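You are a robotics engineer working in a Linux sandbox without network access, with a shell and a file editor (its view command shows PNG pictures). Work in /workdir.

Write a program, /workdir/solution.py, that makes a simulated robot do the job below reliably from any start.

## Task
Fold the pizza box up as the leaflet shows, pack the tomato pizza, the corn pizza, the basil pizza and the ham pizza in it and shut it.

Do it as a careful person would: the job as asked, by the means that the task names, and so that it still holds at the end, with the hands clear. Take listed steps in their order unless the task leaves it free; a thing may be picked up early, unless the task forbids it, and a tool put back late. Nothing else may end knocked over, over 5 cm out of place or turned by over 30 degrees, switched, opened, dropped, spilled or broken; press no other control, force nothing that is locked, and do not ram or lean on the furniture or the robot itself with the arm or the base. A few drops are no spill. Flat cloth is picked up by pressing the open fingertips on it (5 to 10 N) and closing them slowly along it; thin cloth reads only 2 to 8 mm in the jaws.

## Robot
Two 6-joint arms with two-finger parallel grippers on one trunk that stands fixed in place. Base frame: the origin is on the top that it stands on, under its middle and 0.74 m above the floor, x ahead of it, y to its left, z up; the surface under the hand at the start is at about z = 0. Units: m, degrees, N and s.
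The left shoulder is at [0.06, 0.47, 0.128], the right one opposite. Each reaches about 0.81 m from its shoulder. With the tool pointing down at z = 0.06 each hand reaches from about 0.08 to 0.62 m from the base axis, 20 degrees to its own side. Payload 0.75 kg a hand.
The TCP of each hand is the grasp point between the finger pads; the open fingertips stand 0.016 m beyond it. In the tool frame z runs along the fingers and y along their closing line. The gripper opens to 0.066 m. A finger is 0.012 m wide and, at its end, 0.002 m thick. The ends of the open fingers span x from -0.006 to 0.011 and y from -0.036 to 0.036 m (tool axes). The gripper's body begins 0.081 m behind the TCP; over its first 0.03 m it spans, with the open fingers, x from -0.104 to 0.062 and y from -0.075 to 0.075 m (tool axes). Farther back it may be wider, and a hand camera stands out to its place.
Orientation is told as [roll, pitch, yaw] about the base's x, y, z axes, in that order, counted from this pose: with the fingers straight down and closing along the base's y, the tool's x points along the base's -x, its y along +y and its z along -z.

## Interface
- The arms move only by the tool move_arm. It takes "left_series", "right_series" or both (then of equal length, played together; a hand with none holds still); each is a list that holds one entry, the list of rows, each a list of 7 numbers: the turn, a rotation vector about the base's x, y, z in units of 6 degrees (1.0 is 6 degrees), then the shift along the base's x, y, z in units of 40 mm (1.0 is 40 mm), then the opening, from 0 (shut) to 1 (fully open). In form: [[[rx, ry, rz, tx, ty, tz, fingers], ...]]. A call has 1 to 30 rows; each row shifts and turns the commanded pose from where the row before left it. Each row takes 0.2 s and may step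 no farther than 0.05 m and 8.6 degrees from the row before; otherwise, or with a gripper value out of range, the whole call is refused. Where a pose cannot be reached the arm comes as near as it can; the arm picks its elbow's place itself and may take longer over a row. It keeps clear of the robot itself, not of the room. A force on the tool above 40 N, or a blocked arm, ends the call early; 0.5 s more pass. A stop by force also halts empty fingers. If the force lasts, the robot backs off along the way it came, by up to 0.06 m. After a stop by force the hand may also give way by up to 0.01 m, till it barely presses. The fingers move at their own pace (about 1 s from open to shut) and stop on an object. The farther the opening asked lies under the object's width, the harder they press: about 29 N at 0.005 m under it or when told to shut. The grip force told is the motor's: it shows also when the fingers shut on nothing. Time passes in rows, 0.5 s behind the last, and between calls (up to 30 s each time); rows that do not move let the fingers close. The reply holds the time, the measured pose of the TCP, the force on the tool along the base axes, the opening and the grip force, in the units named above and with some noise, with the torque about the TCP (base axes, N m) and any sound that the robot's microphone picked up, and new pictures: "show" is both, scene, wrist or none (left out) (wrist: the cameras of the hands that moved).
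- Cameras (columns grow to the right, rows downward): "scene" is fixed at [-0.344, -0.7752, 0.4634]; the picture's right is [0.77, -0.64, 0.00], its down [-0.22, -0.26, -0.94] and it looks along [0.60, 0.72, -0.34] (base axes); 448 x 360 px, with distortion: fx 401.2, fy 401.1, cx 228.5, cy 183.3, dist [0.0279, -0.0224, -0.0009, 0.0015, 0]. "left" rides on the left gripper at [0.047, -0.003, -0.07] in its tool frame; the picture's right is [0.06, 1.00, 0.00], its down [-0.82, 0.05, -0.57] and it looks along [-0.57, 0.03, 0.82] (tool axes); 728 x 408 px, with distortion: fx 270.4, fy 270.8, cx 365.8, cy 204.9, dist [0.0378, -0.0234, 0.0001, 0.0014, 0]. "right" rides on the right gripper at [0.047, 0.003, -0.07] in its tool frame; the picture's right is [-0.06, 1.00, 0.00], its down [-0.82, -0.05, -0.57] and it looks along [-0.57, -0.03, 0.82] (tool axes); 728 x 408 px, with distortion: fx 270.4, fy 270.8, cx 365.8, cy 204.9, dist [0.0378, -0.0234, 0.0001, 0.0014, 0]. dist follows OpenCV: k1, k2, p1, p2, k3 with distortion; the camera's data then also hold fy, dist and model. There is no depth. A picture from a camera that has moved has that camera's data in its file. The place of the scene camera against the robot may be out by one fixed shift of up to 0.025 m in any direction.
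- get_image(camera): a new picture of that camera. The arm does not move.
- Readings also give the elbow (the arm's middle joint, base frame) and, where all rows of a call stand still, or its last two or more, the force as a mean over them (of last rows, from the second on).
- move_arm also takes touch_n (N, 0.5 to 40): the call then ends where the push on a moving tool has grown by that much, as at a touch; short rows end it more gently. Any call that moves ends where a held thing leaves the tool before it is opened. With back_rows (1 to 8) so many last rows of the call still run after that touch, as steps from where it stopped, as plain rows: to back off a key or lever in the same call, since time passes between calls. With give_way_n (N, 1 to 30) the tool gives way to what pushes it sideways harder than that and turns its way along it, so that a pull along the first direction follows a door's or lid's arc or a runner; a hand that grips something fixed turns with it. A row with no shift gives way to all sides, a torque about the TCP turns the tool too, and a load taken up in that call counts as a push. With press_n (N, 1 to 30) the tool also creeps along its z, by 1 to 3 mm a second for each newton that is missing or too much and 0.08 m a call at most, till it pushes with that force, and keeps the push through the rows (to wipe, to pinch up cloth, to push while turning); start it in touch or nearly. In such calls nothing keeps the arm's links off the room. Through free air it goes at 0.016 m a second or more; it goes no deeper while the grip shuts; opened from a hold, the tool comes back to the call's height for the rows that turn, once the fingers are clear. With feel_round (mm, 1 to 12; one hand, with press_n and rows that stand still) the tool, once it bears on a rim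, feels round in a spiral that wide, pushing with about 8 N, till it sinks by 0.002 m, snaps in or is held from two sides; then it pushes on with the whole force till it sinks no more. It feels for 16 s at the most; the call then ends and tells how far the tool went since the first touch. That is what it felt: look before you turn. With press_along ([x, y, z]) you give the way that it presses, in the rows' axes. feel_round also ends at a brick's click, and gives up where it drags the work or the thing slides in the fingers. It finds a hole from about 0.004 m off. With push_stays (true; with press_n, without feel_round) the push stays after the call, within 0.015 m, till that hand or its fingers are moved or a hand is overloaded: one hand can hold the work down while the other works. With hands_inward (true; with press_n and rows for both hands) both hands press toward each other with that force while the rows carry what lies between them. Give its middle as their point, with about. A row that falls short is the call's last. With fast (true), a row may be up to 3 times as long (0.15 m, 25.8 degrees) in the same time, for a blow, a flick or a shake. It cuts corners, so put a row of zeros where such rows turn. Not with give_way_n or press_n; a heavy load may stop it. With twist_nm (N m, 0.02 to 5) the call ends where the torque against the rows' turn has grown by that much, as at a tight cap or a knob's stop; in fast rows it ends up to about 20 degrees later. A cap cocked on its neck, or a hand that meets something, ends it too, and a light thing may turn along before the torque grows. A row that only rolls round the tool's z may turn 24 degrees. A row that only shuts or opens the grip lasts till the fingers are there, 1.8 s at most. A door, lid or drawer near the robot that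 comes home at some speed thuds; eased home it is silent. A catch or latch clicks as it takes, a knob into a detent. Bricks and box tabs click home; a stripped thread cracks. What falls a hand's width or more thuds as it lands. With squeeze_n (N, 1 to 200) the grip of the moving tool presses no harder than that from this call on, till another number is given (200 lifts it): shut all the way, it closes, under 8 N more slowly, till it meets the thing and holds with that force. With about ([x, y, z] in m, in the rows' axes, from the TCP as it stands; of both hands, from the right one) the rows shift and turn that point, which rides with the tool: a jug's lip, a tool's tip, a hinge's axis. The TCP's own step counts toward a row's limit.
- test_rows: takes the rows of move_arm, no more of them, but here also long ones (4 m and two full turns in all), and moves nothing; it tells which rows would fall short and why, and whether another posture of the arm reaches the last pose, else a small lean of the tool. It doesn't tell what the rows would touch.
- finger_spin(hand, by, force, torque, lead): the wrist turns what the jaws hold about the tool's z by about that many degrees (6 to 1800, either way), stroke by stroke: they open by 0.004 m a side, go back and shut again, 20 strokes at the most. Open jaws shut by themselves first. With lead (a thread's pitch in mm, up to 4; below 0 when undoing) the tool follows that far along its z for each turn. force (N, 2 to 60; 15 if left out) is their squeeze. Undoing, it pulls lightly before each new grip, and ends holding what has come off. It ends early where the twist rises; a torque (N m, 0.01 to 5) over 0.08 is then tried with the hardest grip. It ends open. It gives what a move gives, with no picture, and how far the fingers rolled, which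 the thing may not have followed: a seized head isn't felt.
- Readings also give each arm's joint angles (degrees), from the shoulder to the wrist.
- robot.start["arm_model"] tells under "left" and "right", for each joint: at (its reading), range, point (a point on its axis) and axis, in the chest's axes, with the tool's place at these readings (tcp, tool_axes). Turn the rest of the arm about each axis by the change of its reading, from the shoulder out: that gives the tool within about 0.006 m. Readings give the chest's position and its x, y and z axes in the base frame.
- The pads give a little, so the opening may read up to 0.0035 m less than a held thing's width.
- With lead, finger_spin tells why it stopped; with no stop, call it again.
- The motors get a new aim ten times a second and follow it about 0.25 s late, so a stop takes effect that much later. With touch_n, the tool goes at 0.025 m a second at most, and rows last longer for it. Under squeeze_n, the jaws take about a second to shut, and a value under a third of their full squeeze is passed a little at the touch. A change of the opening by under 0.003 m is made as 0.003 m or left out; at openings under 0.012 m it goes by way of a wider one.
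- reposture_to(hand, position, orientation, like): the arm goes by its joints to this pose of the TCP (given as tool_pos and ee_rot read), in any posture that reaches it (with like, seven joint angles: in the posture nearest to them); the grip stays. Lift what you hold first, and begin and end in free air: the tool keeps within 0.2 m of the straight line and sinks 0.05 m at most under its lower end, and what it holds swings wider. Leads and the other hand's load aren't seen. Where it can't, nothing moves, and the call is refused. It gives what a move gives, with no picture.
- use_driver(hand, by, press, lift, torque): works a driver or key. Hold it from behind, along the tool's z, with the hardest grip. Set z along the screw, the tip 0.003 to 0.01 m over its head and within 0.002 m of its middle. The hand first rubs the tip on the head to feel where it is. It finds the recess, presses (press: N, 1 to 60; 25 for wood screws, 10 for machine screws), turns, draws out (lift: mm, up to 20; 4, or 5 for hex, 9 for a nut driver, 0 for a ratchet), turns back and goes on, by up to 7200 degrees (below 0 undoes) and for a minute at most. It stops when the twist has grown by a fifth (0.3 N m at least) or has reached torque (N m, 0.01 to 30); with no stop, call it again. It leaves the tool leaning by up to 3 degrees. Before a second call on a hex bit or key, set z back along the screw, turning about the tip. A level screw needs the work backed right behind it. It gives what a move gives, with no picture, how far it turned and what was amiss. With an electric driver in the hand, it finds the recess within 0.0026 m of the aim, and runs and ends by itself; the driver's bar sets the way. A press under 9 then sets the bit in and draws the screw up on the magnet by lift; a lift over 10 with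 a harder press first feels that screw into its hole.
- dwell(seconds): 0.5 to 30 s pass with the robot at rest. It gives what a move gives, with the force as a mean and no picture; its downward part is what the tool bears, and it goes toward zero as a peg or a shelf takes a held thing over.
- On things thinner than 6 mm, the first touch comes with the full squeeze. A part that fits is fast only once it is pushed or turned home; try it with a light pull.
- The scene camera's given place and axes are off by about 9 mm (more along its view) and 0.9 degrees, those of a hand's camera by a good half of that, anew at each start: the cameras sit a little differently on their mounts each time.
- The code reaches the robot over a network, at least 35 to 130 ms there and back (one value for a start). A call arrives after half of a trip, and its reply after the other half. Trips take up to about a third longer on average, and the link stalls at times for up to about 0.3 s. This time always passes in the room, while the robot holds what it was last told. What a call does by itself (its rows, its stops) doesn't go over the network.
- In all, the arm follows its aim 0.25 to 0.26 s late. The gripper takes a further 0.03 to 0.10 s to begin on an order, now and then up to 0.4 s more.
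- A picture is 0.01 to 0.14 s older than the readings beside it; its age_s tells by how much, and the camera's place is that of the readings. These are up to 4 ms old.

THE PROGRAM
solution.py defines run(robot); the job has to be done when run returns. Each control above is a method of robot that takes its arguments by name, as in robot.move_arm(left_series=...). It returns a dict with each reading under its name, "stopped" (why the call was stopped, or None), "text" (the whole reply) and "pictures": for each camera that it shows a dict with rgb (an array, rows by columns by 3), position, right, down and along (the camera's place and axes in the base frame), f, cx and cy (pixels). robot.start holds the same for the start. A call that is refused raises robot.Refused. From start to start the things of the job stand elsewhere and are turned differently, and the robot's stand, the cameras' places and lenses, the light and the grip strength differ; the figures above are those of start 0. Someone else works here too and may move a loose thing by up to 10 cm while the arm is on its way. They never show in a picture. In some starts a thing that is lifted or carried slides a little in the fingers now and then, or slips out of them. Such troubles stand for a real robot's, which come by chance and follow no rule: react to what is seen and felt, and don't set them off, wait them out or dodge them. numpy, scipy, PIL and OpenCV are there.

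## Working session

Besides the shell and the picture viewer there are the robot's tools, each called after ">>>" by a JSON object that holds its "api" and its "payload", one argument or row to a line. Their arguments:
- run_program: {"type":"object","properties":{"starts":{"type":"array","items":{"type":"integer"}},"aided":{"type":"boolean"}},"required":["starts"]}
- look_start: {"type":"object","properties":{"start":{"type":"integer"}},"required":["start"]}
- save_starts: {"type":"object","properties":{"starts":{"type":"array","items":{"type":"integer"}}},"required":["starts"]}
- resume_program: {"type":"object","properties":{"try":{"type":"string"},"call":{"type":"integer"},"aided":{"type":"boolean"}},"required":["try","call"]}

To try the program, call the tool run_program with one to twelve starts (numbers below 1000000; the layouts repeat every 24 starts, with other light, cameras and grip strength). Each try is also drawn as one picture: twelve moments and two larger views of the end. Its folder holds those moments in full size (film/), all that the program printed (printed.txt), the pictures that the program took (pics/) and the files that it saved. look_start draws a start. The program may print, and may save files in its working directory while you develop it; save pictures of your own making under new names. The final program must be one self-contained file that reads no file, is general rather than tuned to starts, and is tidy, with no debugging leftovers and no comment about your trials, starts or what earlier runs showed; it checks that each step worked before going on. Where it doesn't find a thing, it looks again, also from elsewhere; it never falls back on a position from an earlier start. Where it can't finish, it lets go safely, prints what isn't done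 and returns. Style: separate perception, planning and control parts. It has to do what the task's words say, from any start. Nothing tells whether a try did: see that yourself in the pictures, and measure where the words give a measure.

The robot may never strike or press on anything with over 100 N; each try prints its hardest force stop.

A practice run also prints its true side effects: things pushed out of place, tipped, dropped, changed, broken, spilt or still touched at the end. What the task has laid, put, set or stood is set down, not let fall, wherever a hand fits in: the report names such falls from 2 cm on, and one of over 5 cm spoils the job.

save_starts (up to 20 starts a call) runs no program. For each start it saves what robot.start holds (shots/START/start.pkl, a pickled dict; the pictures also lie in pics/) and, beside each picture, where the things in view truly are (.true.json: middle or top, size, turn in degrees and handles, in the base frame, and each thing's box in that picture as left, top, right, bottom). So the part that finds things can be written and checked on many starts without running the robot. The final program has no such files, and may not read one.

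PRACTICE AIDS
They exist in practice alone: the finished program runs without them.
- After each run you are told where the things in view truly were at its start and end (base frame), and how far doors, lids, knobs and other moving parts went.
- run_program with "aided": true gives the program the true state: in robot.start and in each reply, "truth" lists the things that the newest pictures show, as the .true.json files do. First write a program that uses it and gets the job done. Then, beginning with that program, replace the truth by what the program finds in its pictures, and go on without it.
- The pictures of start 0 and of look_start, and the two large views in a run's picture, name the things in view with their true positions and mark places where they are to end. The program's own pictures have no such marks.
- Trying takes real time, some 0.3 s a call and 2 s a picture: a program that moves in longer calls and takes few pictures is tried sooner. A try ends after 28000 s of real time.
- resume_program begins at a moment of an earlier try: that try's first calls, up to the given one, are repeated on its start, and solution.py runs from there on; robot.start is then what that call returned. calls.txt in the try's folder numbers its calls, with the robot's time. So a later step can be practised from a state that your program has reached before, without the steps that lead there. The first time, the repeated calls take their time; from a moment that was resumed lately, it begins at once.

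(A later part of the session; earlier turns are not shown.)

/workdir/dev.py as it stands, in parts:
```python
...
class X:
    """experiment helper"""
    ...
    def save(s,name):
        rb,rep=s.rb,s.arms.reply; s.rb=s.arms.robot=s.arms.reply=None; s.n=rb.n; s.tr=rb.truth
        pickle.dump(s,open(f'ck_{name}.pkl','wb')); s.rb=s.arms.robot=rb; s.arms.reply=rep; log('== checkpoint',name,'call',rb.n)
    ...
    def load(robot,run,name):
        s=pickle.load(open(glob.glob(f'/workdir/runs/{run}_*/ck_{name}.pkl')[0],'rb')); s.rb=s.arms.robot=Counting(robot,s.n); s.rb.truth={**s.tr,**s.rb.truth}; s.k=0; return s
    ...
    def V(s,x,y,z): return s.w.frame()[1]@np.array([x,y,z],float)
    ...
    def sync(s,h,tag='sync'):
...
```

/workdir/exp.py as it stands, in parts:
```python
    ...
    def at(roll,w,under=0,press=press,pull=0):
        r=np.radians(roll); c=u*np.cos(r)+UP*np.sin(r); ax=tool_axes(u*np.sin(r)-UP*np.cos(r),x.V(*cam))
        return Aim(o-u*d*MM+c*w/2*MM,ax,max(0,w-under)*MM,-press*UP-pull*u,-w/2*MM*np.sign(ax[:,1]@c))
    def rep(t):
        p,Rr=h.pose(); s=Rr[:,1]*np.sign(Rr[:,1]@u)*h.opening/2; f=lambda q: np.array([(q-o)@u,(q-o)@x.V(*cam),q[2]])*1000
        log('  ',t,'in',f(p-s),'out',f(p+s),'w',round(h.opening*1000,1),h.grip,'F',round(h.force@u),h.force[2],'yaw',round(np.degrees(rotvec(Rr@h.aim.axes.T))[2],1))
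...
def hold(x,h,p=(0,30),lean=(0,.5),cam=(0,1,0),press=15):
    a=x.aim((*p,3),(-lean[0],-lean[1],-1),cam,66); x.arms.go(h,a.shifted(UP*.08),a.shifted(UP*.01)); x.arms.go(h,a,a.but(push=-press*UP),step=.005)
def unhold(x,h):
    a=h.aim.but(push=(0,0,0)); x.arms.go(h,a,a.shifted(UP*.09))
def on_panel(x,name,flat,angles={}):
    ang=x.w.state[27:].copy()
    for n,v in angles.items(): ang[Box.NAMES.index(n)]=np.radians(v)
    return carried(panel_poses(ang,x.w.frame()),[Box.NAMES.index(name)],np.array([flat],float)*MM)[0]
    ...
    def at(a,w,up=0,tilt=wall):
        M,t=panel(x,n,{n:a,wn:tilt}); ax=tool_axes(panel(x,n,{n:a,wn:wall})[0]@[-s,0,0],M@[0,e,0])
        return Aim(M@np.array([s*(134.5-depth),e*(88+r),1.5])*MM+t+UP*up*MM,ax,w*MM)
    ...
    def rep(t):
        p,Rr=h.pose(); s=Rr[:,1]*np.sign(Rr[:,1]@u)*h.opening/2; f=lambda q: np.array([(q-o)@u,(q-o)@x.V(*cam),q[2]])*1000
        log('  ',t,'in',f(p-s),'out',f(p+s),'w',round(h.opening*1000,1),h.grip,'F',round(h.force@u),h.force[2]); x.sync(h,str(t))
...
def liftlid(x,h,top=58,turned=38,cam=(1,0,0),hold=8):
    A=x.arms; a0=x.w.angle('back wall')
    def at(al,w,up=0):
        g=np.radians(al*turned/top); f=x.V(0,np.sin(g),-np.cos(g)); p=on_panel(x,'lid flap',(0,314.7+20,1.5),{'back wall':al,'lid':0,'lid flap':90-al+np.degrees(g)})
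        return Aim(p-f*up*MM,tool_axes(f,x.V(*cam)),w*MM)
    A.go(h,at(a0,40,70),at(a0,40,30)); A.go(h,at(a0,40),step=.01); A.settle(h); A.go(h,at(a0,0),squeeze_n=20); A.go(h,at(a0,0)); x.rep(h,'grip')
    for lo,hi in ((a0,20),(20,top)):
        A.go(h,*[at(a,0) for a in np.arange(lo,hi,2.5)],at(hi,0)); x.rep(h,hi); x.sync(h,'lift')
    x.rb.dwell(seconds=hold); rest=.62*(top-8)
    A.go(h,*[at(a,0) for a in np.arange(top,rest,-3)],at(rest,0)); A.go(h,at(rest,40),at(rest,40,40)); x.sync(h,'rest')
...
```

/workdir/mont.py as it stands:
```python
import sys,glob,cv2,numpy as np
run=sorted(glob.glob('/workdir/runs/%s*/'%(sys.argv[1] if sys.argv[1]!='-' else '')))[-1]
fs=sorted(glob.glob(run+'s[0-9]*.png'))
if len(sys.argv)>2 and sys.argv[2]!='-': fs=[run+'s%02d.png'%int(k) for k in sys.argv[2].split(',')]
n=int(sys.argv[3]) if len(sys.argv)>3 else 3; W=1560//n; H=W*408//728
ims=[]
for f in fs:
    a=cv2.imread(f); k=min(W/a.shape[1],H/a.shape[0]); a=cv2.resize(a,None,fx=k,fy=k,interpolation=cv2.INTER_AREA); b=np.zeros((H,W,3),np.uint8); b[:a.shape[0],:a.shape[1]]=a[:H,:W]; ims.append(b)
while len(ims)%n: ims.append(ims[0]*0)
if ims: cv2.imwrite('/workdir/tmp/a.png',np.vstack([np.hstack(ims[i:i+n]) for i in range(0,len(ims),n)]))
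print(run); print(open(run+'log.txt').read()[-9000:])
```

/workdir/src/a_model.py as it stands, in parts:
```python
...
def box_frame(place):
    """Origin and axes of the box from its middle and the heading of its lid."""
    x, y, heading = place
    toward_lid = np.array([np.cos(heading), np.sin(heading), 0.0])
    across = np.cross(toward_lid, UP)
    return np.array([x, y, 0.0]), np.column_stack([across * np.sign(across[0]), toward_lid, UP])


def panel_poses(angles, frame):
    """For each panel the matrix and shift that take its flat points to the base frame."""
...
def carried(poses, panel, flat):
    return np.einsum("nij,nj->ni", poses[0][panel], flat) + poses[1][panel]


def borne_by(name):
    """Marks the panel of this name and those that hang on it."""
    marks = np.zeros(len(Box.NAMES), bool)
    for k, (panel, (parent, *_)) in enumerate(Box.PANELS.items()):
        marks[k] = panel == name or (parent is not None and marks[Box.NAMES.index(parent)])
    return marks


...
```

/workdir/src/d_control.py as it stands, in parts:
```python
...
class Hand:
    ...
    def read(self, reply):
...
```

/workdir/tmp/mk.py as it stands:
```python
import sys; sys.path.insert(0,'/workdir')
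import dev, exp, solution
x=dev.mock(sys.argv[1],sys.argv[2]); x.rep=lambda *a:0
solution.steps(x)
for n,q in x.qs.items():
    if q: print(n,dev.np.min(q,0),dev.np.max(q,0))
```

```bash
cd /workdir; python3 mont.py - - 4 | cut -c1-220
```

```text
/workdir/runs/078_start0/
horn F tip [  0.9 -86.3  55.8] err [ 0.9 -2.3 -0.7] [-0.1 -0.2 -0.2] w 50.5 0.0 force [1.  0.7 7.6]
   sync 0 sync {'lid flap': 88, 'lid': 10, 'near wing': 87, 'far wing': 90} box [0.  1.  0.5] 0.0 tilt 0
touch L tip [ -0.5 235.4 143.5] err [-0.5 -2.1 -2.6] [0.  0.4 0.2] w 49.0 0.0 force [-0.2  1.4 -0.5]
90 L tip [  0.6  83.4 129. ] err [ 0.6  1.1 -3. ] [ 0.4 -0.2  0. ] w 49.0 0.1 force [-1.2  1.6 -0.3]
   sync 1 90 {'lid': 18, 'near wing': 87, 'lid flap': 88, 'far wing': 90, 'back wall': 85, 'near back ear': 89, 'far back ear': 89} box [0.  0.  0.5] 0.0 tilt 0
55 L tip [-0.3 26.7 95.3] err [-0.3 -0.1 -3.2] [ 0.4 -0.2  0. ] w 49.0 0.1 force [-0.6  4.6  0.3]
   sync 2 55 {'lid': 56, 'lid flap': 88, 'near wing': 87, 'far wing': 90, 'back wall': 90, 'near back ear': 90, 'far back ear': 90} box [0.  0.  0.5] 0.0 tilt 0
72 L tip [-0.3 14.7 76.4] err [-0.3 -0.7 -0.2] [-0.1  0.1 -0.1] w 49.0 0.1 force [ 0.2 -0.6 -0.8]
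   sync 3 72 {'lid': 72, 'lid flap': 88, 'near wing': 87, 'far wing': 90, 'back wall': 90, 'near back ear': 90} box [-0.1 -3.   0.5] 0.0 tilt 0
tuck F tip [ -0.4 -80.8  79.7] err [-0.4 -1.8 -0.9] [-0.  -0.3  0.1] w 50.5 0.0 force [-1.1 -3.7 -0.4]
   sync 4 tuck {'lid flap': 99, 'lid': 72, 'near wing': 87, 'far wing': 90, 'back wall': 90, 'near back ear': 90} box [0.  1.  0.5] -1.0 tilt 0
79 L tip [ 1.2 14.2 66.2] err [ 1.2  1.5 -0.6] [0.  0.1 0.2] w 49.0 0.1 force [-0.7  3.9  2.1]
79 F tip [  0.5 -83.3  59.4] err [ 0.4 -1.6 -0.6] [-0.1 -0.4  0. ] w 50.5 0.0 force [ 0.4 -0.6  0.4]
   sync 5 79 {'lid': 81, 'lid flap': 98, 'near wing': 88, 'far wing': 90, 'back wall': 90} box [1.  2.  0.5] 0.0 tilt 0
   sync 6 away {'lid': 81, 'lid flap': 96, 'near wing': 88, 'far wing': 90, 'back wall': 90} box [0.  0.  0.5] 0.0 tilt 0
shut L tip [ 0.2 11.5 51.5] err [0.2 0.4 0.6] [ 0.1 -0.  -0.1] w 49.0 0.3 force [-1.1 -1.1  5. ]
   sync 7 shut {'lid': 92, 'back wall': 90, 'near wing': 88, 'far wing': 90, 'lid flap': 89} box [0.  0.  0.5] 0.0 tilt 0
   sync 8 eased {'lid': 91, 'lid flap': 88, 'near wing': 88, 'back wall': 87, 'far wing': 90} box [-1.   1.   0.5] 0.0 tilt 0
   sync 9 off {'lid flap': 88, 'lid': 91, 'back wall': 87, 'near back ear': 89, 'far back ear': 89, 'near wing': 88} box [0.  0.  0.5] 0.0 tilt 0
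   sync 10 later {'lid flap': 88, 'lid': 91, 'back wall': 87, 'far back ear': 89, 'near back ear': 89, 'far wing': 90} box [0.  0.  0.5] 0.0 tilt 0
   sync 11 sync {'lid flap': 88, 'lid': 91, 'far wing': 90, 'near wing': 88} box [0.  0.  0.5] 0.0 tilt 0
== checkpoint shut call 559
```

View /workdir/tmp/a.png

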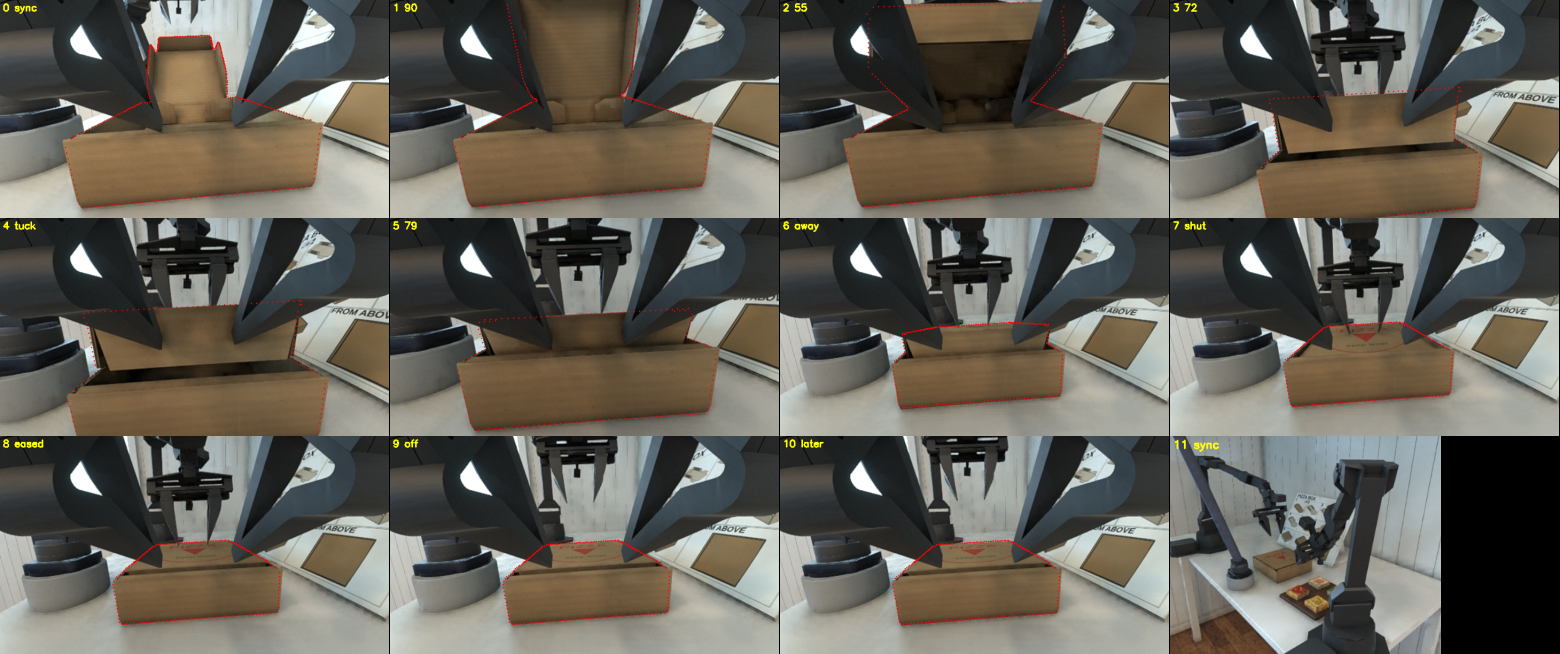

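```bash
cd /workdir; python3 - <<'E'
s=open('exp.py').read()
s=s.replace("""    for lo,hi in ((a0,20),(20,top)):
        A.go(h,*[at(a,0) for a in np.arange(lo,hi,2.5)],at(hi,0)); x.rep(h,hi); x.sync(h,'lift')
    x.rb.dwell(seconds=hold); rest=.62*(top-8)""","""    for lo,hi in ((a0,50),(50,80),(80,top)):
        A.go(h,*[at(a,0) for a in np.arange(lo,hi,2.5)],at(hi,0)); x.rep(h,hi); x.sync(x.F,'lift')
    x.rb.dwell(seconds=hold); rest=50""")
s=s.replace("g=np.radians(al*turned/top); f=x.V(0,np.sin(g),-np.cos(g)); p=on_panel(x,'lid flap',(0,314.7+20,1.5),{'back wall':al,'lid':0,","g=np.radians(min(al*.7,turned)); t2=max(min(10,al/2),al-90); f=x.V(0,np.sin(g),-np.cos(g)); p=on_panel(x,'lid flap',(0,314.7+20,1.5),{'back wall':al-t2,'lid':t2,")
open('exp.py','w').write(s)
E
cat > solution.py <<'E'
import sys; sys.path.insert(0,'/workdir')
from exp import *
def steps(x):
    A=x.arms; F,L=x.F,x.L; ONLY[:]=['back wall','wing','lid']; x.sync(L)
    hold(x,F,(0,-45),(0,-.6),(0,-1,0)); liftlid(x,L,top=100,turned=20); unhold(x,F); x.sync(F); x.rb.dwell(seconds=20); x.sync(F)
def run(robot):
    x=X.load(robot,'074','wings'); steps(x); x.save('raised')
E
python3 tmp/mk.py 074 wings | tail -2
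```

```text
  at lift right [ 66.8  16.1 117.4  35.1  23.8 -54.6]
UNREACHED left [  0.   64.2 242. ] [  74.7   25.9   50.    -6.7  124.  -107.4]Traceback (most recent call last):
  File "/workdir/tmp/mk.py", line 4, in <module>
    solution.steps(x)
    ~~~~~~~~~~~~~~^^^
  File "/workdir/solution.py", line 5, in steps
    hold(x,F,(0,-45),(0,-.6),(0,-1,0)); liftlid(x,L,top=100,turned=20); unhold(x,F); x.sync(F); x.rb.dwell(seconds=20); x.sync(F)
                                        ~~~~~~~^^^^^^^^^^^^^^^^^^^^^^^
  File "/workdir/exp.py", line 212, in liftlid
    A.go(h,*[at(a,0) for a in np.arange(lo,hi,2.5)],at(hi,0)); x.rep(h,hi); x.sync(x.F,'lift')
    ~~~~^^^^^^^^^^^^^^^^^^^^^^^^^^^^^^^^^^^^^^^^^^^^^^^^^^^^^
  File "/workdir/src/d_control.py", line 162, in go
    self.move({hand: list(aims)}, **options)
    ~~~~~~~~~^^^^^^^^^^^^^^^^^^^^^^^^^^^^^^^
  File "/workdir/dev.py", line 98, in move
    try: h.commit(h.rows([a])[1])
                  ~~~~~~^^^^^
  File "/workdir/src/d_control.py", line 90, in rows
    raise Unfinished(f"the {self.name} hand cannot reach {aim.position.round(3)}")
dev.Unfinished: the left hand cannot reach [0.2 0.1 0.2]
```

```bash
cd /workdir; sed -i 's/top=100,turned=20/top=95,turned=14/' solution.py; python3 tmp/mk.py 074 wings | tail -2
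```

```text
left [  50.4  -29.4   57.6  -43.5   48.7 -128.9] [ 73.9  20.2 149.4  -0.9 116.2   0.7]
right [ 58.8  -6.  105.3   0.1  23.8 -54.6] [ 66.8  16.1 117.4  35.1  97.8  -9.2]
```

>>> {"api": "resume_program", "payload": {
  "try": "074_start0",
  "call": 492,
  "aided": true
}}

```text
start 0: the program ran to its end; ended at 1028 s after 24 calls; force stops 0; side effects: none; picture: runs/079_start0/film.png
truly, at the start (base frame, m): pizza box middle [0.188, 0.071, 0.002], turned 29.0 degrees; tomato pizza middle [0.112, -0.203, 0.021], turned -85.0 degrees; pizza box inside top [0.187, 0.072, 0.003], turned 29.0 degrees; corn pizza middle [0.115, -0.297, 0.021], turned -2.0 degrees; basil pizza middle [0.219, -0.292, 0.021], turned 94.0 degrees; ham pizza middle [0.215, -0.198, 0.021], turned 179.0 degrees; pizza box right lid wing middle [0.164, 0.322, 0.002], turned to 0.0 degrees (shut 90.0, open 0.0); wooden serving board middle [0.165, -0.247, 0.006], turned -88.0 degrees; pizza box right back ear middle [0.229, 0.227, 0.002], turned to 0.0 degrees (shut 90.0, open 0.0); leaflet middle [0.462, 0.102, 0.133], turned -88.0 degrees
truly, at the end (base frame, m): pizza box middle [0.192, 0.011, 0.002], turned 1.0 degrees; tomato pizza middle [0.112, -0.203, 0.021], turned -85.0 degrees; pizza box inside top [0.192, 0.013, 0.003], turned 1.0 degrees; corn pizza middle [0.115, -0.297, 0.021], turned -2.0 degrees; basil pizza middle [0.219, -0.292, 0.021], turned 94.0 degrees; ham pizza middle [0.215, -0.198, 0.021], turned 179.0 degrees; pizza box wall top middle [0.193, -0.078, 0.051], turned to 92.0 degrees (shut 90.0, open 0.0); pizza box inner wall middle [0.193, -0.074, 0.027], turned to 87.2 degrees (shut 90.0, open 0.0); pizza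 box front wall middle [0.194, -0.081, 0.027], turned to 89.4 degrees (shut 90.0, open 0.0); pizza box lid flap middle [0.186, 0.287, 0.15], turned to 50.4 degrees (shut 90.0, open 0.0); pizza box left front ear middle [0.136, -0.079, 0.027], turned to 89.6 degrees (shut 90.0, open 0.0); pizza box left side middle [0.105, 0.009, 0.027], turned to 89.7 degrees (shut 90.0, open 0.0); pizza box right side middle [0.278, 0.013, 0.027], turned to 90.0 degrees (shut 90.0, open 0.0); pizza box lid middle [0.188, 0.214, 0.08], turned to -0.5 degrees (shut 90.0, open 0.0); pizza box left lid wing middle [0.105, 0.204, 0.098], turned to 87.1 degrees (shut 90.0, open 0.0); pizza box left back ear middle [0.131, 0.099, 0.027], turned to 88.6 degrees (shut 90.0, open 0.0)
truly, parts that move: pizza box right lid wing turns from 90 (shut) to 0 (open) degrees: 0 at the start, 0 to 89.7 on the way, 89.7 at the end; pizza box right back ear turns from 90 (shut) to 0 (open) degrees: 0 at the start, 0 to 87.8 on the way, 87.8 at the end; pizza box lid turns from 90 (shut) to 0 (open) degrees: 0 at the start, -0.5 to 12.2 on the way, -0.5 at the end; pizza box lid flap turns from 90 (shut) to 0 (open) degrees: 87.8 at the start, 10.9 to 90.9 on the way, 50.4 at the end; pizza box back wall turns from 90 (shut) to 0 (open) degrees: -0 at the start, -0 to 84.8 on the way, 35.7 at the end; pizza box left lid wing turns from 90 (shut) to 0 (open) degrees: 87.1 at the start, 87.1 to 87.1 on the way, 87.1 at the end; pizza box left back ear turns from 90 (shut) to 0 (open) degrees: 88.2 at the start, 88.2 to 89.2 on the way, 88.6 at the end; pizza box wall top turns from 90 (shut) to 0 (open) degrees: 82.9 at the start, 82.9 to 93.3 on the way, 92 at the end
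```

```bash
cd /workdir; python3 mont.py - - 4 | cut -c1-220
```

```text
/workdir/runs/079_start0/
   sync 0 sync {'far wing': 90, 'lid flap': 88, 'near wing': 87} box [0.  0.  0.5] -0.3 tilt 0
grip L tip [  1.8 314.3  24.9] err [ 1.8 -0.4  3.4] [-0.6 -0.2  0.1] w 2.3 17.9 force [-0.5  1.5  0. ]
50 L tip [  0.3 237.9 187.3] err [0.3 1.6 1.6] [-0.  -0.1  0.2] w 2.3 17.5 force [ 0.7  1.4 -1.3]
   sync 1 lift {'lid flap': 56, 'lid': 12, 'near wing': 87, 'far wing': 90} box [0.  0.  1.5] -0.3 tilt 1
80 L tip [ -0.2 135.7 241.3] err [-0.2  1.8  2.8] [-0.1  0.1  0.1] w 2.3 17.1 force [-0.6  2.9 -2.3]
   sync 2 lift {'lid flap': 26, 'lid': 12, 'near wing': 87} box [0.  0.  0.5] 0.0 tilt 1
95 L tip [  0.1  78.6 246. ] err [0.1 2.7 2.8] [-0.2  0.1  0.2] w 2.3 17.7 force [ 0.3  3.9 -1.5]
   sync 3 lift {'lid flap': 11, 'lid': 11, 'back wall': 83} box [0.  0.  0.5] 0.0 tilt 0
   sync 4 rest {'lid flap': 50, 'back wall': 36} box [0.  0.  0.5] 0.0 tilt 0
   sync 5 sync {'lid flap': 50, 'near wing': 87} box [-0.  -1.   0.5] 0.0 tilt 0
   sync 6 sync {'lid flap': 50, 'near wing': 87} box [0.  0.  0.5] -0.1 tilt 0
== checkpoint raised call 516
```

```bash
cd /workdir; for r in 025 038 039 048 050 053 054; do echo "## $r"; grep -v '^import\|^from' runs/${r}_start0/solution.py | cut -c1-330; done; grep -h 'sync\|top d' runs/038_start0/log.txt runs/039_start0/log.txt | grep -v ' top {' | cut -c1-190 | head -48
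```

```text
## 025
def run(robot):
    x=X.load(robot,'023','far'); A=x.arms; F,L=x.F,x.L; h=L
    see=lambda s=0: (A.go(L,x.aim((s*50,90,110),(0,0,-1),(0,1,0),66)),x.sync(L))
    carry(x,L,[.21,.115*x.m,np.pi/2*x.m]); see(); x.save('std')
    name='near wall'; cam=(0,1,0); d=11; R=50
    _,mid,out,_=Box.PANELS[name]; u=x.V(*out,0); o=x.P(*mid,3)+x.V(*cam)*20*MM
    def at(roll,w,under=0,press=18):
        r=np.radians(roll); c=u*np.cos(r)+UP*np.sin(r); ax=tool_axes(u*np.sin(r)-UP*np.cos(r),x.V(*cam))
        return Aim(o-u*d*MM+c*w/2*MM,ax,max(0,w-under)*MM,-press*UP,-w/2*MM*np.sign(ax[:,1]@c))
    def rep(t):
        p,Rr=h.pose(); s=Rr[:,1]*np.sign(Rr[:,1]@u)*h.opening/2; f=lambda q: np.array([(q-o)@u,(q-o)@x.V(*cam),q[2]])*1000
        pic=A.picture(h.name); px=x.w.view(h,pic).project((p+s)[None])[0]; c=np.round(px).astype(int); im=pic['rgb'][c[1]-30:c[1]+30,c[0]-54:c[0]+54,::-1][::-1,::-1]
        im=cv2.resize(im,None,fx=6,fy=6,interpolation=cv2.INTER_CUBIC); cv2.putText(im,str(t),(5,30),0,1,(0,255,255),2); cv2.imwrite(f's{x.k:02d}.png',im); x.k+=1
        log('  ',t,'in',f(p-s),'out',f(p+s),'w',round(h.opening*1000,1),h.grip,'Fz',h.force[2],[t['now'] for k,t in x.rb.fresh.items() if k=='left side'],x.boxerr())
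    r0=-3; a=at(r0,66,press=0); w=d+R
    A.go(h,a.shifted(UP*.025),a.shifted(UP*.008)); A.settle(h); A.go(h,at(r0,66,press=2),step=.004); h.bias*=0; rep('down')
    w-=4; A.go(h,at(r0,w,press=2),at(r0,w,press=2),squeeze_n=9); rep('closed')
    A.go(h,at(r0,w),at(r0,w-1,7),at(r0,w-1,7),squeeze_n=9); rep('sq')
    for r in (-2,-1,0,2,5,8,12,16):
        A.go(h,at(r,w-1,7),degrees=1); rep(r)
## 038
def run(robot):
    x=X.load(robot,'036','walls'); A=x.arms; F,L=x.F,x.L
    see=lambda s=0: (A.go(L,x.aim((s*50,90,110),(0,0,-1),(0,1,0),66)),x.sync(L))
    for s,n in ((1,'far wall'),(-1,'near wall')):
        stroke(x,L,n,(n,(s*136.5,0)),(0,1,0),20,top=40,beta=162,hold=10,d=42); see(s)
    x.save('walls')
    if min(x.w.angle('far wall'),x.w.angle('near wall'))<86: return
    hold(x,L,(0,60),(0,.6))
    seeF=lambda: (A.go(F,x.aim((10,-110,110),(0,.1,-1),(0,-1,0),66)),x.sync(F))
    seeF()
    ear(x,F,1,'front',150,wall=91,r=41,depth=18); seeF()
    ear(x,F,-1,'front',150,wall=91,r=41,depth=18); seeF(); x.rep(L)
    unhold(x,L); A.go(F,F.home); x.save('ears')
## 039
def run(robot):
    x=X.load(robot,'038','ears'); A=x.arms; F,L=x.F,x.L
    see=lambda: (A.go(L,x.aim((0,-110,140),(0,-.1,-1),(-1,0,0),66)),x.sync(L))
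    A.go(L,x.aim((0,0,160),(0,0,-1),(0,1,0),66)); renew(x,L); see()
    for k in range(5):
        stroke(x,L,'wall top',('inner wall',(0,-198)),(-1,0,0),0,top=45,beta=135); see()
        if x.w.angle('wall top')+x.w.angle('inner wall')>65: break
    else: return
    x.save('curl')
    stroke(x,L,'front wall',('wall top',(0,-150)),(-1,0,0),0,top=45,d=4.5,clear=8,over=0,high=50,pull=3); see()
    if x.w.angle('front wall')<12: return
    log(x.w.state[24:27])
    A.go(L,x.aim((0,0,160),(0,0,-1),(0,1,0),66)); carry(x,L,[.21,.085,np.pi/2]); see()
    hold(x,L,(0,50),(0,.6)); x.save('front')
    rollover(x,F); x.sync('scene')
## 048
def run(robot):
    x=X.load(robot,'039','front'); A=x.arms; F,L=x.F,x.L
    at=lambda z,f=0: x.aim((0,-90,z),(0,.35,-1),(0,-1,0),66,(0,0,-f))
    A.go(F,at(110),at(60)); A.settle(F); A.go(F,at(42,3),step=.004); x.rep(F); x.sync(F); A.go(F,at(60),at(110)); F.bias*=0; x.sync(F)
    A.go(F,at(130).shifted(x.V(0,-.1,0)))
    ONLY[:]=['front wall','wall top','inner wall','near wall','far wall']
    rollover(x,F,verbose=False); x.save('pinch')
    unhold(x,L); renew(x,L); seat(x,L); x.rep(F)
    if x.w.angle('wall top')<70: return
    a=x.aim((50,-80,14),(0,0,-1),(-1,0,0),40); A.go(F,F.aim.but(opening=.014),a); x.sync(F,'open'); A.go(F,a.shifted(UP*.1)); x.sync(F,'free'); x.save('rolled')
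## 050
def run(robot):
    x=X.load(robot,'048','pinch'); A=x.arms; F,L=x.F,x.L
    ONLY[:]=['front wall','wall top','inner wall','near front']
    unhold(x,L); renew(x,L); h=L
    at=lambda z,f=0: x.aim((-58,-85.5,z),(.15,-.2,-1),(0,1,0),3,(0,0,-f))
    A.go(h,at(100).shifted(x.V(0,.06,0)),at(80),at(64)); A.settle(h); A.go(h,at(57),step=.004); A.go(h,at(55,12)); x.rep(h,'press'); x.sync(h,'press'); x.save('press')
    ft=lambda y,f=0,w=16: x.aim((44,y-w/2,9),(0,0,-1),(-1,0,0),w,(0,-f,0))
    A.go(F,F.aim.but(opening=.016),squeeze_n=200); A.go(F,ft(-79)); x.rep(F,'open'); x.sync(h,'open')
    for f in (2,4,6,8,10,12):
        A.go(F,ft(-82,f),ft(-82,f),ft(-82,f)); x.rep(F,f); x.sync(h,str(f))
        if x.w.angle('wall top')>72: break
    for f in (20,28):
        A.go(h,at(52,f)); x.rep(h,f); x.sync(h,'press')
## 053
def run(robot):
    x=X.load(robot,'050','press'); A=x.arms; F,L=x.F,x.L; h=L
    at=lambda z,f=0: x.aim((-60,-85.5,z),(.15,-.2,-1),(0,1,0),3,(0,0,-f))
    ft=lambda y,f=0,w=16,z=9: x.aim((47,y-w/2,z),(0,0,-1),(-1,0,0),w,(0,-f,0))
    A.go(F,F.aim.but(opening=.016),squeeze_n=200); A.go(F,ft(-79)); A.go(F,*[ft(-82,2)]*3); A.go(h,*[at(52,22)]*3); x.rb.dwell(seconds=2)
    A.go(F,ft(-78,0,24),ft(-73,0,30)); x.rb.dwell(seconds=6); x.sync(h,'seated'); A.go(h,at(56,0),at(80),at(110).shifted(x.V(0,.1,0))); A.go(F,ft(-73,0,30,120))
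    renew(x,F); renew(x,L); A.go(F,F.home); x.sync(L); carry(x,L,[.2,.02,np.pi/2],-1); x.sync(L); x.save('rolled')
    ONLY[:]=['back','near wall','far wall','wing','lid']
    hold(x,F,(0,-30),(0,-.5),(0,-1,0))
    for s in (1,-1): ear(x,L,s,'back',152,wall=91,r=38,depth=18); x.sync(L)
    x.save('backears')
    for n,s in (('near wing',-1),('far wing',1)):
        e=(n,(s*123.7,230))
        for k in range(3): stroke(x,L,n,e,(0,1,0)); x.sync(L,n)
        stroke(x,L,n,e,(0,1,0),d=36,top=40,beta=164); x.sync(L,n)
    x.save('wings')
    for k in range(3): stroke(x,L,'lid flap',('lid flap',(0,356.5)),(-1,0,0)); x.sync(L,'flap')
    x.save('flap')
## 054
def run(robot):
    x=X.load(robot,'053','rolled'); A=x.arms; F,L=x.F,x.L; h=L
    A.go(L,x.aim((0,200,130),(0,0,-1),(0,1,0),66))
    ONLY[:]=['back','near wall','far wall','wing','lid']
    hold(x,F,(0,-30),(0,-.5),(0,-1,0))
    for s in (1,-1): ear(x,L,s,'back',152,wall=91,r=38,depth=18); x.sync(L)
    x.save('backears')
    for n,s in (('near wing',-1),('far wing',1)):
        e=(n,(s*123.7,230))
        for k in range(3): stroke(x,L,n,e,(0,1,0)); x.sync(L,n)
        stroke(x,L,n,e,(0,1,0),d=36,top=40,beta=164); x.sync(L,n)
    x.save('wings')
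    for k in range(3): stroke(x,L,'lid flap',('lid flap',(0,356.5)),(-1,0,0)); x.sync(L,'flap')
    x.save('flap')
   top d=42 end=15.4 in [-34.9   3.2   3.6] out [-22.2   3.9  13.8] w 16.3 8.0 F 8 22.5 yaw 2.0
   sync 1 sync {'far back ear': -31, 'far wall': 91, 'near back ear': -8, 'near wall': 85, 'far front ear': -31} box [-6.9 -3.2  0.5] -1.0 tilt 0
   top d=42 end=15.4 in [-36.9  -0.8   4.3] out [-24.4  -0.6  14.7] w 16.3 2.6 F -1 7.0 yaw -1.2
   sync 3 sync {'near back ear': -30, 'near wall': 90, 'far back ear': -31, 'far wall': 91, 'near front ear': -30} box [5.  0.3 0.5] 1.0 tilt 0
   sync 4 sync {'far wall': 91, 'far back ear': -31, 'near wall': 90, 'near back ear': -30, 'far front ear': -31, 'near front ear': -30} box [ 1.1 -3.  -0.5] 0.0 tilt 0
   sync 5 ear {'far front ear': 146, 'far wall': 87, 'near wall': 90, 'near back ear': -30, 'far back ear': -31} box [ 0.   0.  -0.5] 0.0 tilt 0
   sync 6 sync {'far front ear': 87, 'near wall': 90, 'near back ear': -30, 'far wall': 87, 'far back ear': -31, 'near front ear': -30} box [ 0.   0.  -0.5] 0.0 tilt 0
   sync 7 ear {'near front ear': 149, 'near wall': 85, 'far wall': 87, 'far back ear': -31, 'near back ear': -30, 'far front ear': 87} box [ 0.   0.  -0.5] 0.0 tilt 0
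   sync 8 sync {'far front ear': 87, 'far wall': 87, 'far back ear': -31, 'near wall': 85, 'near back ear': -30, 'near front ear': 88} box [ 0.   0.  -0.5] 0.0 tilt 0
   sync 0 sync {'far front ear': 87, 'near front ear': 88, 'far wall': 87, 'near wall': 85, 'far back ear': -31} box [ 0.  -1.   0.5] 0.0 tilt 0
   top d=5 end=3.6 in [-9.5 -1.5  3.2] out [25.9  0.4 37.6] w 49.4 10.4 F -5 17.2 yaw -1.6
   sync 2 sync {'far front ear': 86, 'near front ear': 88, 'front wall': 1, 'wall top': -1, 'inner wall': 17, 'far wall': 87, 'near wall': 85, 'far back ear': -31} box [-1.4 -8.1  0.5] 0.0 t
   top d=7 end=5.2 in [-9.3  3.7  5.7] out [19.3  5.4 34. ] w 40.3 11.4 F -4 20.1 yaw -1.6
   sync 4 sync {'near front ear': 88, 'far front ear': 84, 'inner wall': 35, 'near wall': 85, 'far wall': 90, 'far back ear': -31} box [ 2.3 -1.7  0.5] 1.0 tilt 0
   top d=13 end=9.9 in [-13.7  -0.    3.2] out [-7.5  0.3  9.3] w 8.7 1.3 F 3 17.4 yaw -1.3
   sync 6 sync {'inner wall': 86, 'far front ear': 84, 'near front ear': 88, 'wall top': 1, 'far wall': 90, 'near wall': 85, 'far back ear': -31} box [-7.5 -4.9  0.5] 1.0 tilt 0
   top d=4 end=2.5 in [-10.   -0.5   3.5] out [29.3  1.3 41.5] w 54.7 11.5 F -3 17.9 yaw -1.0
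   sync 8 sync {'inner wall': 87, 'wall top': 1, 'far front ear': 86, 'near front ear': 87, 'front wall': 24, 'far wall': 89, 'near wall': 85, 'far back ear': -31} box [0.  0.  0.5] 0.0 tilt
   sync 9 sync {'inner wall': 87, 'wall top': 1, 'far front ear': 86, 'near front ear': 87, 'front wall': 24, 'far wall': 89, 'near wall': 85, 'far back ear': -31} box [0.8 0.9 0.5] -0.8 til
   sync 10 up {'inner wall': 87, 'wall top': 1, 'front wall': 77, 'far front ear': 88, 'near front ear': 88, 'far wall': 89, 'near wall': 85, 'far back ear': -31, 'near back ear': -29} box [
   sync 11 10 {'inner wall': 114, 'wall top': 4, 'front wall': 70, 'far front ear': 88, 'near front ear': 88, 'far wall': 89, 'near wall': 89, 'far back ear': -31, 'near back ear': -29} box 
   sync 12 34 {'inner wall': 121, 'wall top': -1, 'front wall': 74, 'far front ear': 92, 'near front ear': 92, 'far wall': 90, 'near wall': 90, 'far back ear': -31, 'near back ear': -29} box
   sync 13 61 {'inner wall': 124, 'wall top': -2, 'front wall': 78, 'far front ear': 96, 'near front ear': 96, 'far wall': 92, 'near wall': 92, 'far back ear': -31, 'near back ear': -29} box
   sync 14 90 {'inner wall': 128, 'wall top': -3, 'front wall': 85, 'far front ear': 96, 'near front ear': 96, 'far wall': 92, 'near wall': 92, 'far back ear': -31, 'near back ear': -29} box
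   sync 15 pinch {'inner wall': 132, 'wall top': -3, 'front wall': 88, 'far front ear': 96, 'near front ear': 96, 'far wall': 92, 'near wall': 92, 'far back ear': -31, 'near back ear': -29} 
   sync 16 open {'inner wall': 141, 'front wall': 90, 'wall top': 8, 'far front ear': 90, 'near front ear': 90, 'far wall': 92, 'near wall': 91, 'far back ear': -31, 'near back ear': -29} bo
   sync 17 sync {'inner wall': 141, 'front wall': 91, 'wall top': 8, 'far front ear': 90, 'near front ear': 90, 'far wall': 92, 'near wall': 91, 'far back ear': -31, 'near back ear': -29} bo
```

```bash
cd /workdir; cat tmp/lay.py | head -20; python3 tmp/lay.py | cut -c1-200; grep -h 'sync' runs/048_start0/log.txt runs/053_start0/log.txt | cut -c1-200
```

```text
import json,glob,numpy as np
for s in range(24):
    T={}
    for f in glob.glob(f'shots/{s}/**/*.true.json',recursive=True):
        d=json.load(open(f)); d=d if isinstance(d,list) else d.get('things',d)
        for t in d: T[t['name']]=t
    b=T.get('pizza box'); w=T.get('wooden serving board'); l=T.get('leaflet')
    m=1 if b is None or abs(b['yaw'])<90 else -1
    o=f"{s:2d} {'A' if m>0 else 'B'}"
    if b: o+=f" box {b['centre'][0]:.3f} {b['centre'][1]*m:.3f} {(b['yaw'] if m>0 else -((b['yaw'])%360-180)):5.0f}"
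    if w:
        a=np.radians(w['yaw']); R=np.array([[np.cos(a),-np.sin(a)],[np.sin(a),np.cos(a)]]); c=np.array([[1,1],[1,-1],[-1,1],[-1,-1]])*np.array(w['size'][:2])/2@R.T+w['centre'][:2]
        c[:,1]*=m; k=np.argsort(-c[:,1])[:2]; o+=f" board {w['centre'][0]:.3f} {w['centre'][1]*m:.3f} top corners {c[k].round(3).tolist()}"
    if l: o+=f" leaf {l['centre'][0]:.3f} {l['centre'][1]*m:.3f} yaw {l['yaw']:.0f} {l['size']}"
    print(o)
 0 A box 0.188 0.071    29 board 0.165 -0.247 top corners [[0.262, -0.154], [0.062, -0.161]] leaf 0.462 0.102 yaw -88 [0.42, 0.193, 0.265]
 1 B box 0.183 0.065    11 board 0.048 -0.250 top corners [[-0.045, -0.153], [0.154, -0.167]]
 2 B box 0.205 0.076    -6 board 0.067 -0.224 top corners [[0.019, -0.098], [0.197, -0.189]]
 3 A box 0.203 0.104    10 board 0.194 -0.215 top corners [[0.291, -0.122], [0.091, -0.129]] leaf 0.474 0.061 yaw -84 [0.42, 0.193, 0.265]
 4 A box 0.194 0.102    -3 board 0.171 -0.239 top corners [[0.259, -0.137], [0.061, -0.162]]
 5 A box 0.181 0.065    -3 leaf 0.444 0.071 yaw -86 [0.42, 0.193, 0.265]
 6 B box 0.182 0.094    29 board 0.086 -0.242 top corners [[0.056, -0.111], [0.22, -0.226]]
 7 A box 0.174 0.129     6 board 0.195 -0.245 top corners [[0.276, -0.138], [0.08, -0.176]] leaf 0.466 0.115 yaw -80 [0.42, 0.193, 0.265]
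 8 B box 0.188 0.023    -4
 9 A box 0.211 0.094     5 board 0.176 -0.247 top corners [[0.083, -0.15], [0.282, -0.164]] leaf 0.453 0.115 yaw -86 [0.42, 0.193, 0.265]
10 B box 0.209 0.129    16 board 0.219 -0.240 top corners [[0.28, -0.12], [0.093, -0.192]]
11 B box 0.158 0.061    -0 board 0.164 -0.257 top corners [[0.072, -0.159], [0.271, -0.176]]
12 B box 0.195 0.087    20 board 0.147 -0.264 top corners [[0.234, -0.161], [0.035, -0.189]]
13 B box 0.181 0.107    -6 board 0.136 -0.246 top corners [[0.069, -0.13], [0.259, -0.191]]
14 A box 0.166 0.123    -1 board 0.129 -0.243 top corners [[0.041, -0.141], [0.239, -0.166]] leaf 0.489 0.089 yaw -89 [0.42, 0.193, 0.265]
15 A box 0.210 0.125     0 board 0.206 -0.231 top corners [[0.287, -0.124], [0.091, -0.162]] leaf 0.472 0.074 yaw -88 [0.42, 0.193, 0.265]
16 A box 0.173 0.124   -19 board 0.132 -0.238 top corners [[0.205, -0.125], [0.012, -0.177]] leaf 0.445 0.125 yaw -102 [0.42, 0.193, 0.265]
17 A box 0.158 0.129    -9 board 0.214 -0.243 top corners [[0.269, -0.12], [0.086, -0.201]] leaf 0.436 0.240 yaw -92 [0.42, 0.193, 0.265]
18 A box 0.179 0.073     9 board 0.088 -0.259 top corners [[0.138, -0.134], [-0.041, -0.222]] leaf 0.485 0.183 yaw -87 [0.42, 0.193, 0.265]
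19 B box 0.186 0.108    -3
20 B box 0.255 0.041    -8
21 B box 0.191 0.072    -9
22 B box 0.197 0.107     3 board 0.170 -0.235 top corners [[0.075, -0.14], [0.275, -0.15]]
23 B box 0.160 0.071    -1 board 0.124 -0.255 top corners [[0.082, -0.127], [0.256, -0.227]]
   sync 0 sync {'inner wall': 87, 'front wall': 24, 'wall top': 1, 'near front ear': 88, 'far front ear': 86, 'far wall': 90, 'near wall': 91, 'near back ear': -29, 'far back ear': -31} box [ 0.  -1. 
   sync 1 sync {'inner wall': 87, 'far wall': 90, 'near wall': 90, 'near front ear': 86, 'wall top': 1, 'far front ear': 85, 'front wall': 24, 'far back ear': -31, 'near back ear': -29} box [ 0.   0. 
   sync 2 pinch {'inner wall': 125, 'front wall': 91, 'wall top': 47, 'far wall': 91, 'near wall': 90} box [ 0.   0.  -0.5] 0.0 tilt 0
   sync 3 over {'inner wall': 121, 'front wall': 90, 'wall top': 57, 'far wall': 91, 'near wall': 90} box [7.  0.1 0.5] 0.0 tilt 0
   sync 4 press {'inner wall': 121, 'front wall': 90, 'wall top': 58, 'far wall': 91, 'near wall': 90} box [0.  0.  0.5] 0.0 tilt 0
   sync 5 press {'inner wall': 120, 'front wall': 90, 'wall top': 59, 'far wall': 91, 'near wall': 90} box [0.  0.  0.5] 0.0 tilt 0
   sync 6 press {'inner wall': 119, 'front wall': 90, 'wall top': 60, 'far wall': 91, 'near wall': 90} box [0.  0.  0.5] 0.0 tilt 0
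   sync 7 press {'inner wall': 119, 'front wall': 90, 'wall top': 61, 'far wall': 91, 'near wall': 90} box [0.  0.  0.5] -1.0 tilt 0
   sync 8 off {'inner wall': 119, 'front wall': 90, 'wall top': 61, 'far wall': 91, 'near wall': 90} box [0.  0.  0.5] 0.0 tilt 0
   sync 0 seated {'near front ear': 90, 'inner wall': 95, 'front wall': 90, 'wall top': 85, 'far wall': 91, 'near wall': 90, 'far back ear': -31, 'near back ear': -29} box [ 2.  -2.   0.5] -2.0 tilt 0
   sync 1 sync {'near wall': 90, 'near back ear': -29, 'wall top': 84, 'inner wall': 95, 'front wall': 90, 'far wall': 91, 'far back ear': -31} box [0.  0.  0.5] 0.0 tilt 0
   sync 2 sync {'near wall': 90, 'near back ear': -29, 'near front ear': 90, 'wall top': 84, 'inner wall': 95, 'front wall': 90, 'far wall': 91, 'far back ear': -31} box [-6.1 -1.2  0.5] -0.3 tilt 0
```

```bash
cd /workdir; ls -d runs/*/ | grep -v start0/ | tr '\n' ' '; for r in $(ls -d runs/*/ | grep -v start0/ | tail -6); do echo $r $(ls $r/pics | grep -c png) $(ls $r | grep -c pkl); done; cat > tmp/clear.py <<'E'
import json,glob,numpy as np,sys
sys.path.insert(0,'/workdir'); from dev import *
for s in range(24):
    T={}
    for f in glob.glob(f'shots/{s}/**/*.true.json',recursive=True):
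        d=json.load(open(f)); d=d if isinstance(d,list) else d.get('things',d)
        for t in d: T[t['name']]=t
    b=T['pizza box']; l=T.get('leaflet'); fr=box_frame([*b['centre'][:2],np.radians(b['yaw']+90)])
    P=panel_poses(np.zeros(len(Box.NAMES)),fr); pts=carried(P,Box.EDGE_PANEL,Box.EDGE_POINT)
    near=borne_by('near wall')[Box.EDGE_PANEL]; far=borne_by('far wall')[Box.EDGE_PANEL]
    o=f"{s:2d} near-mast {np.hypot(*pts[near,:2].T).min()*1000:.0f} farx {pts[far,0].max()*1000:.0f}"
    if l:
        a=np.radians(l['yaw']); n=np.array([-np.sin(a),np.cos(a)]); g=lambda p:-((p[...,:2]-l['centre'][:2])@n+.0965)*1000
        mid=fr[0]+fr[1]@[.1365,.02,0]
        o+=f" leaf gap far {g(pts[far]).min():.0f} mid {g(mid):.0f}  bottom x at y=-.05,.1,.3: {[round(float(g(np.array([0,y]))/n[0])) for y in (-.05,.1,.3)]}"
    print(o)
E
python3 tmp/clear.py
```

```text
runs/002_start1/ runs/005_start15/ runs/006_start14/ runs/006_start3/ runs/006_start4/ runs/006_start9/ runs/007_start21/ runs/007_start4/ runs/008_start19/ runs/009_start19/ runs/009_start8/ runs/010_start4/ runs/011_start4/ runs/012_start4/ runs/013_start4/ runs/014_start4/ runs/015_start4/ runs/016_start4/ runs/017_start4/ runs/012_start4/ 9 1
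runs/013_start4/ 10 0
runs/014_start4/ 12 1
runs/015_start4/ 13 2
runs/016_start4/ 12 1
runs/017_start4/ 12 0
 0 near-mast 62 farx 369 leaf gap far -0 mid 66  bottom x at y=-.05,.1,.3: [371, 366, 359]
 1 near-mast 56 farx 339
 2 near-mast 61 farx 351
 3 near-mast 81 farx 357 leaf gap far 26 mid 34  bottom x at y=-.05,.1,.3: [389, 373, 352]
 4 near-mast 54 farx 335
 5 near-mast 41 farx 322 leaf gap far 18 mid 28  bottom x at y=-.05,.1,.3: [356, 345, 331]
 6 near-mast 68 farx 363
 7 near-mast 52 farx 321 leaf gap far 46 mid 51  bottom x at y=-.05,.1,.3: [397, 371, 335]
 8 near-mast 49 farx 330
 9 near-mast 82 farx 356 leaf gap far 8 mid 10  bottom x at y=-.05,.1,.3: [368, 357, 343]
10 near-mast 100 farx 373
11 near-mast 21 farx 294
12 near-mast 77 farx 365
13 near-mast 34 farx 327
14 near-mast 29 farx 304 leaf gap far 87 mid 89  bottom x at y=-.05,.1,.3: [395, 392, 389]
15 near-mast 76 farx 347 leaf gap far 24 mid 26  bottom x at y=-.05,.1,.3: [380, 375, 368]
16 near-mast 25 farx 341 leaf gap far 21 mid 31  bottom x at y=-.05,.1,.3: [309, 341, 384]
17 near-mast 12 farx 310 leaf gap far 29 mid 40  bottom x at y=-.05,.1,.3: [329, 335, 342]
18 near-mast 52 farx 332 leaf gap far 68 mid 81  bottom x at y=-.05,.1,.3: [401, 393, 382]
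19 near-mast 46 farx 327
20 near-mast 110 farx 405
21 near-mast 43 farx 343
22 near-mast 67 farx 338
23 near-mast 22 farx 298
```

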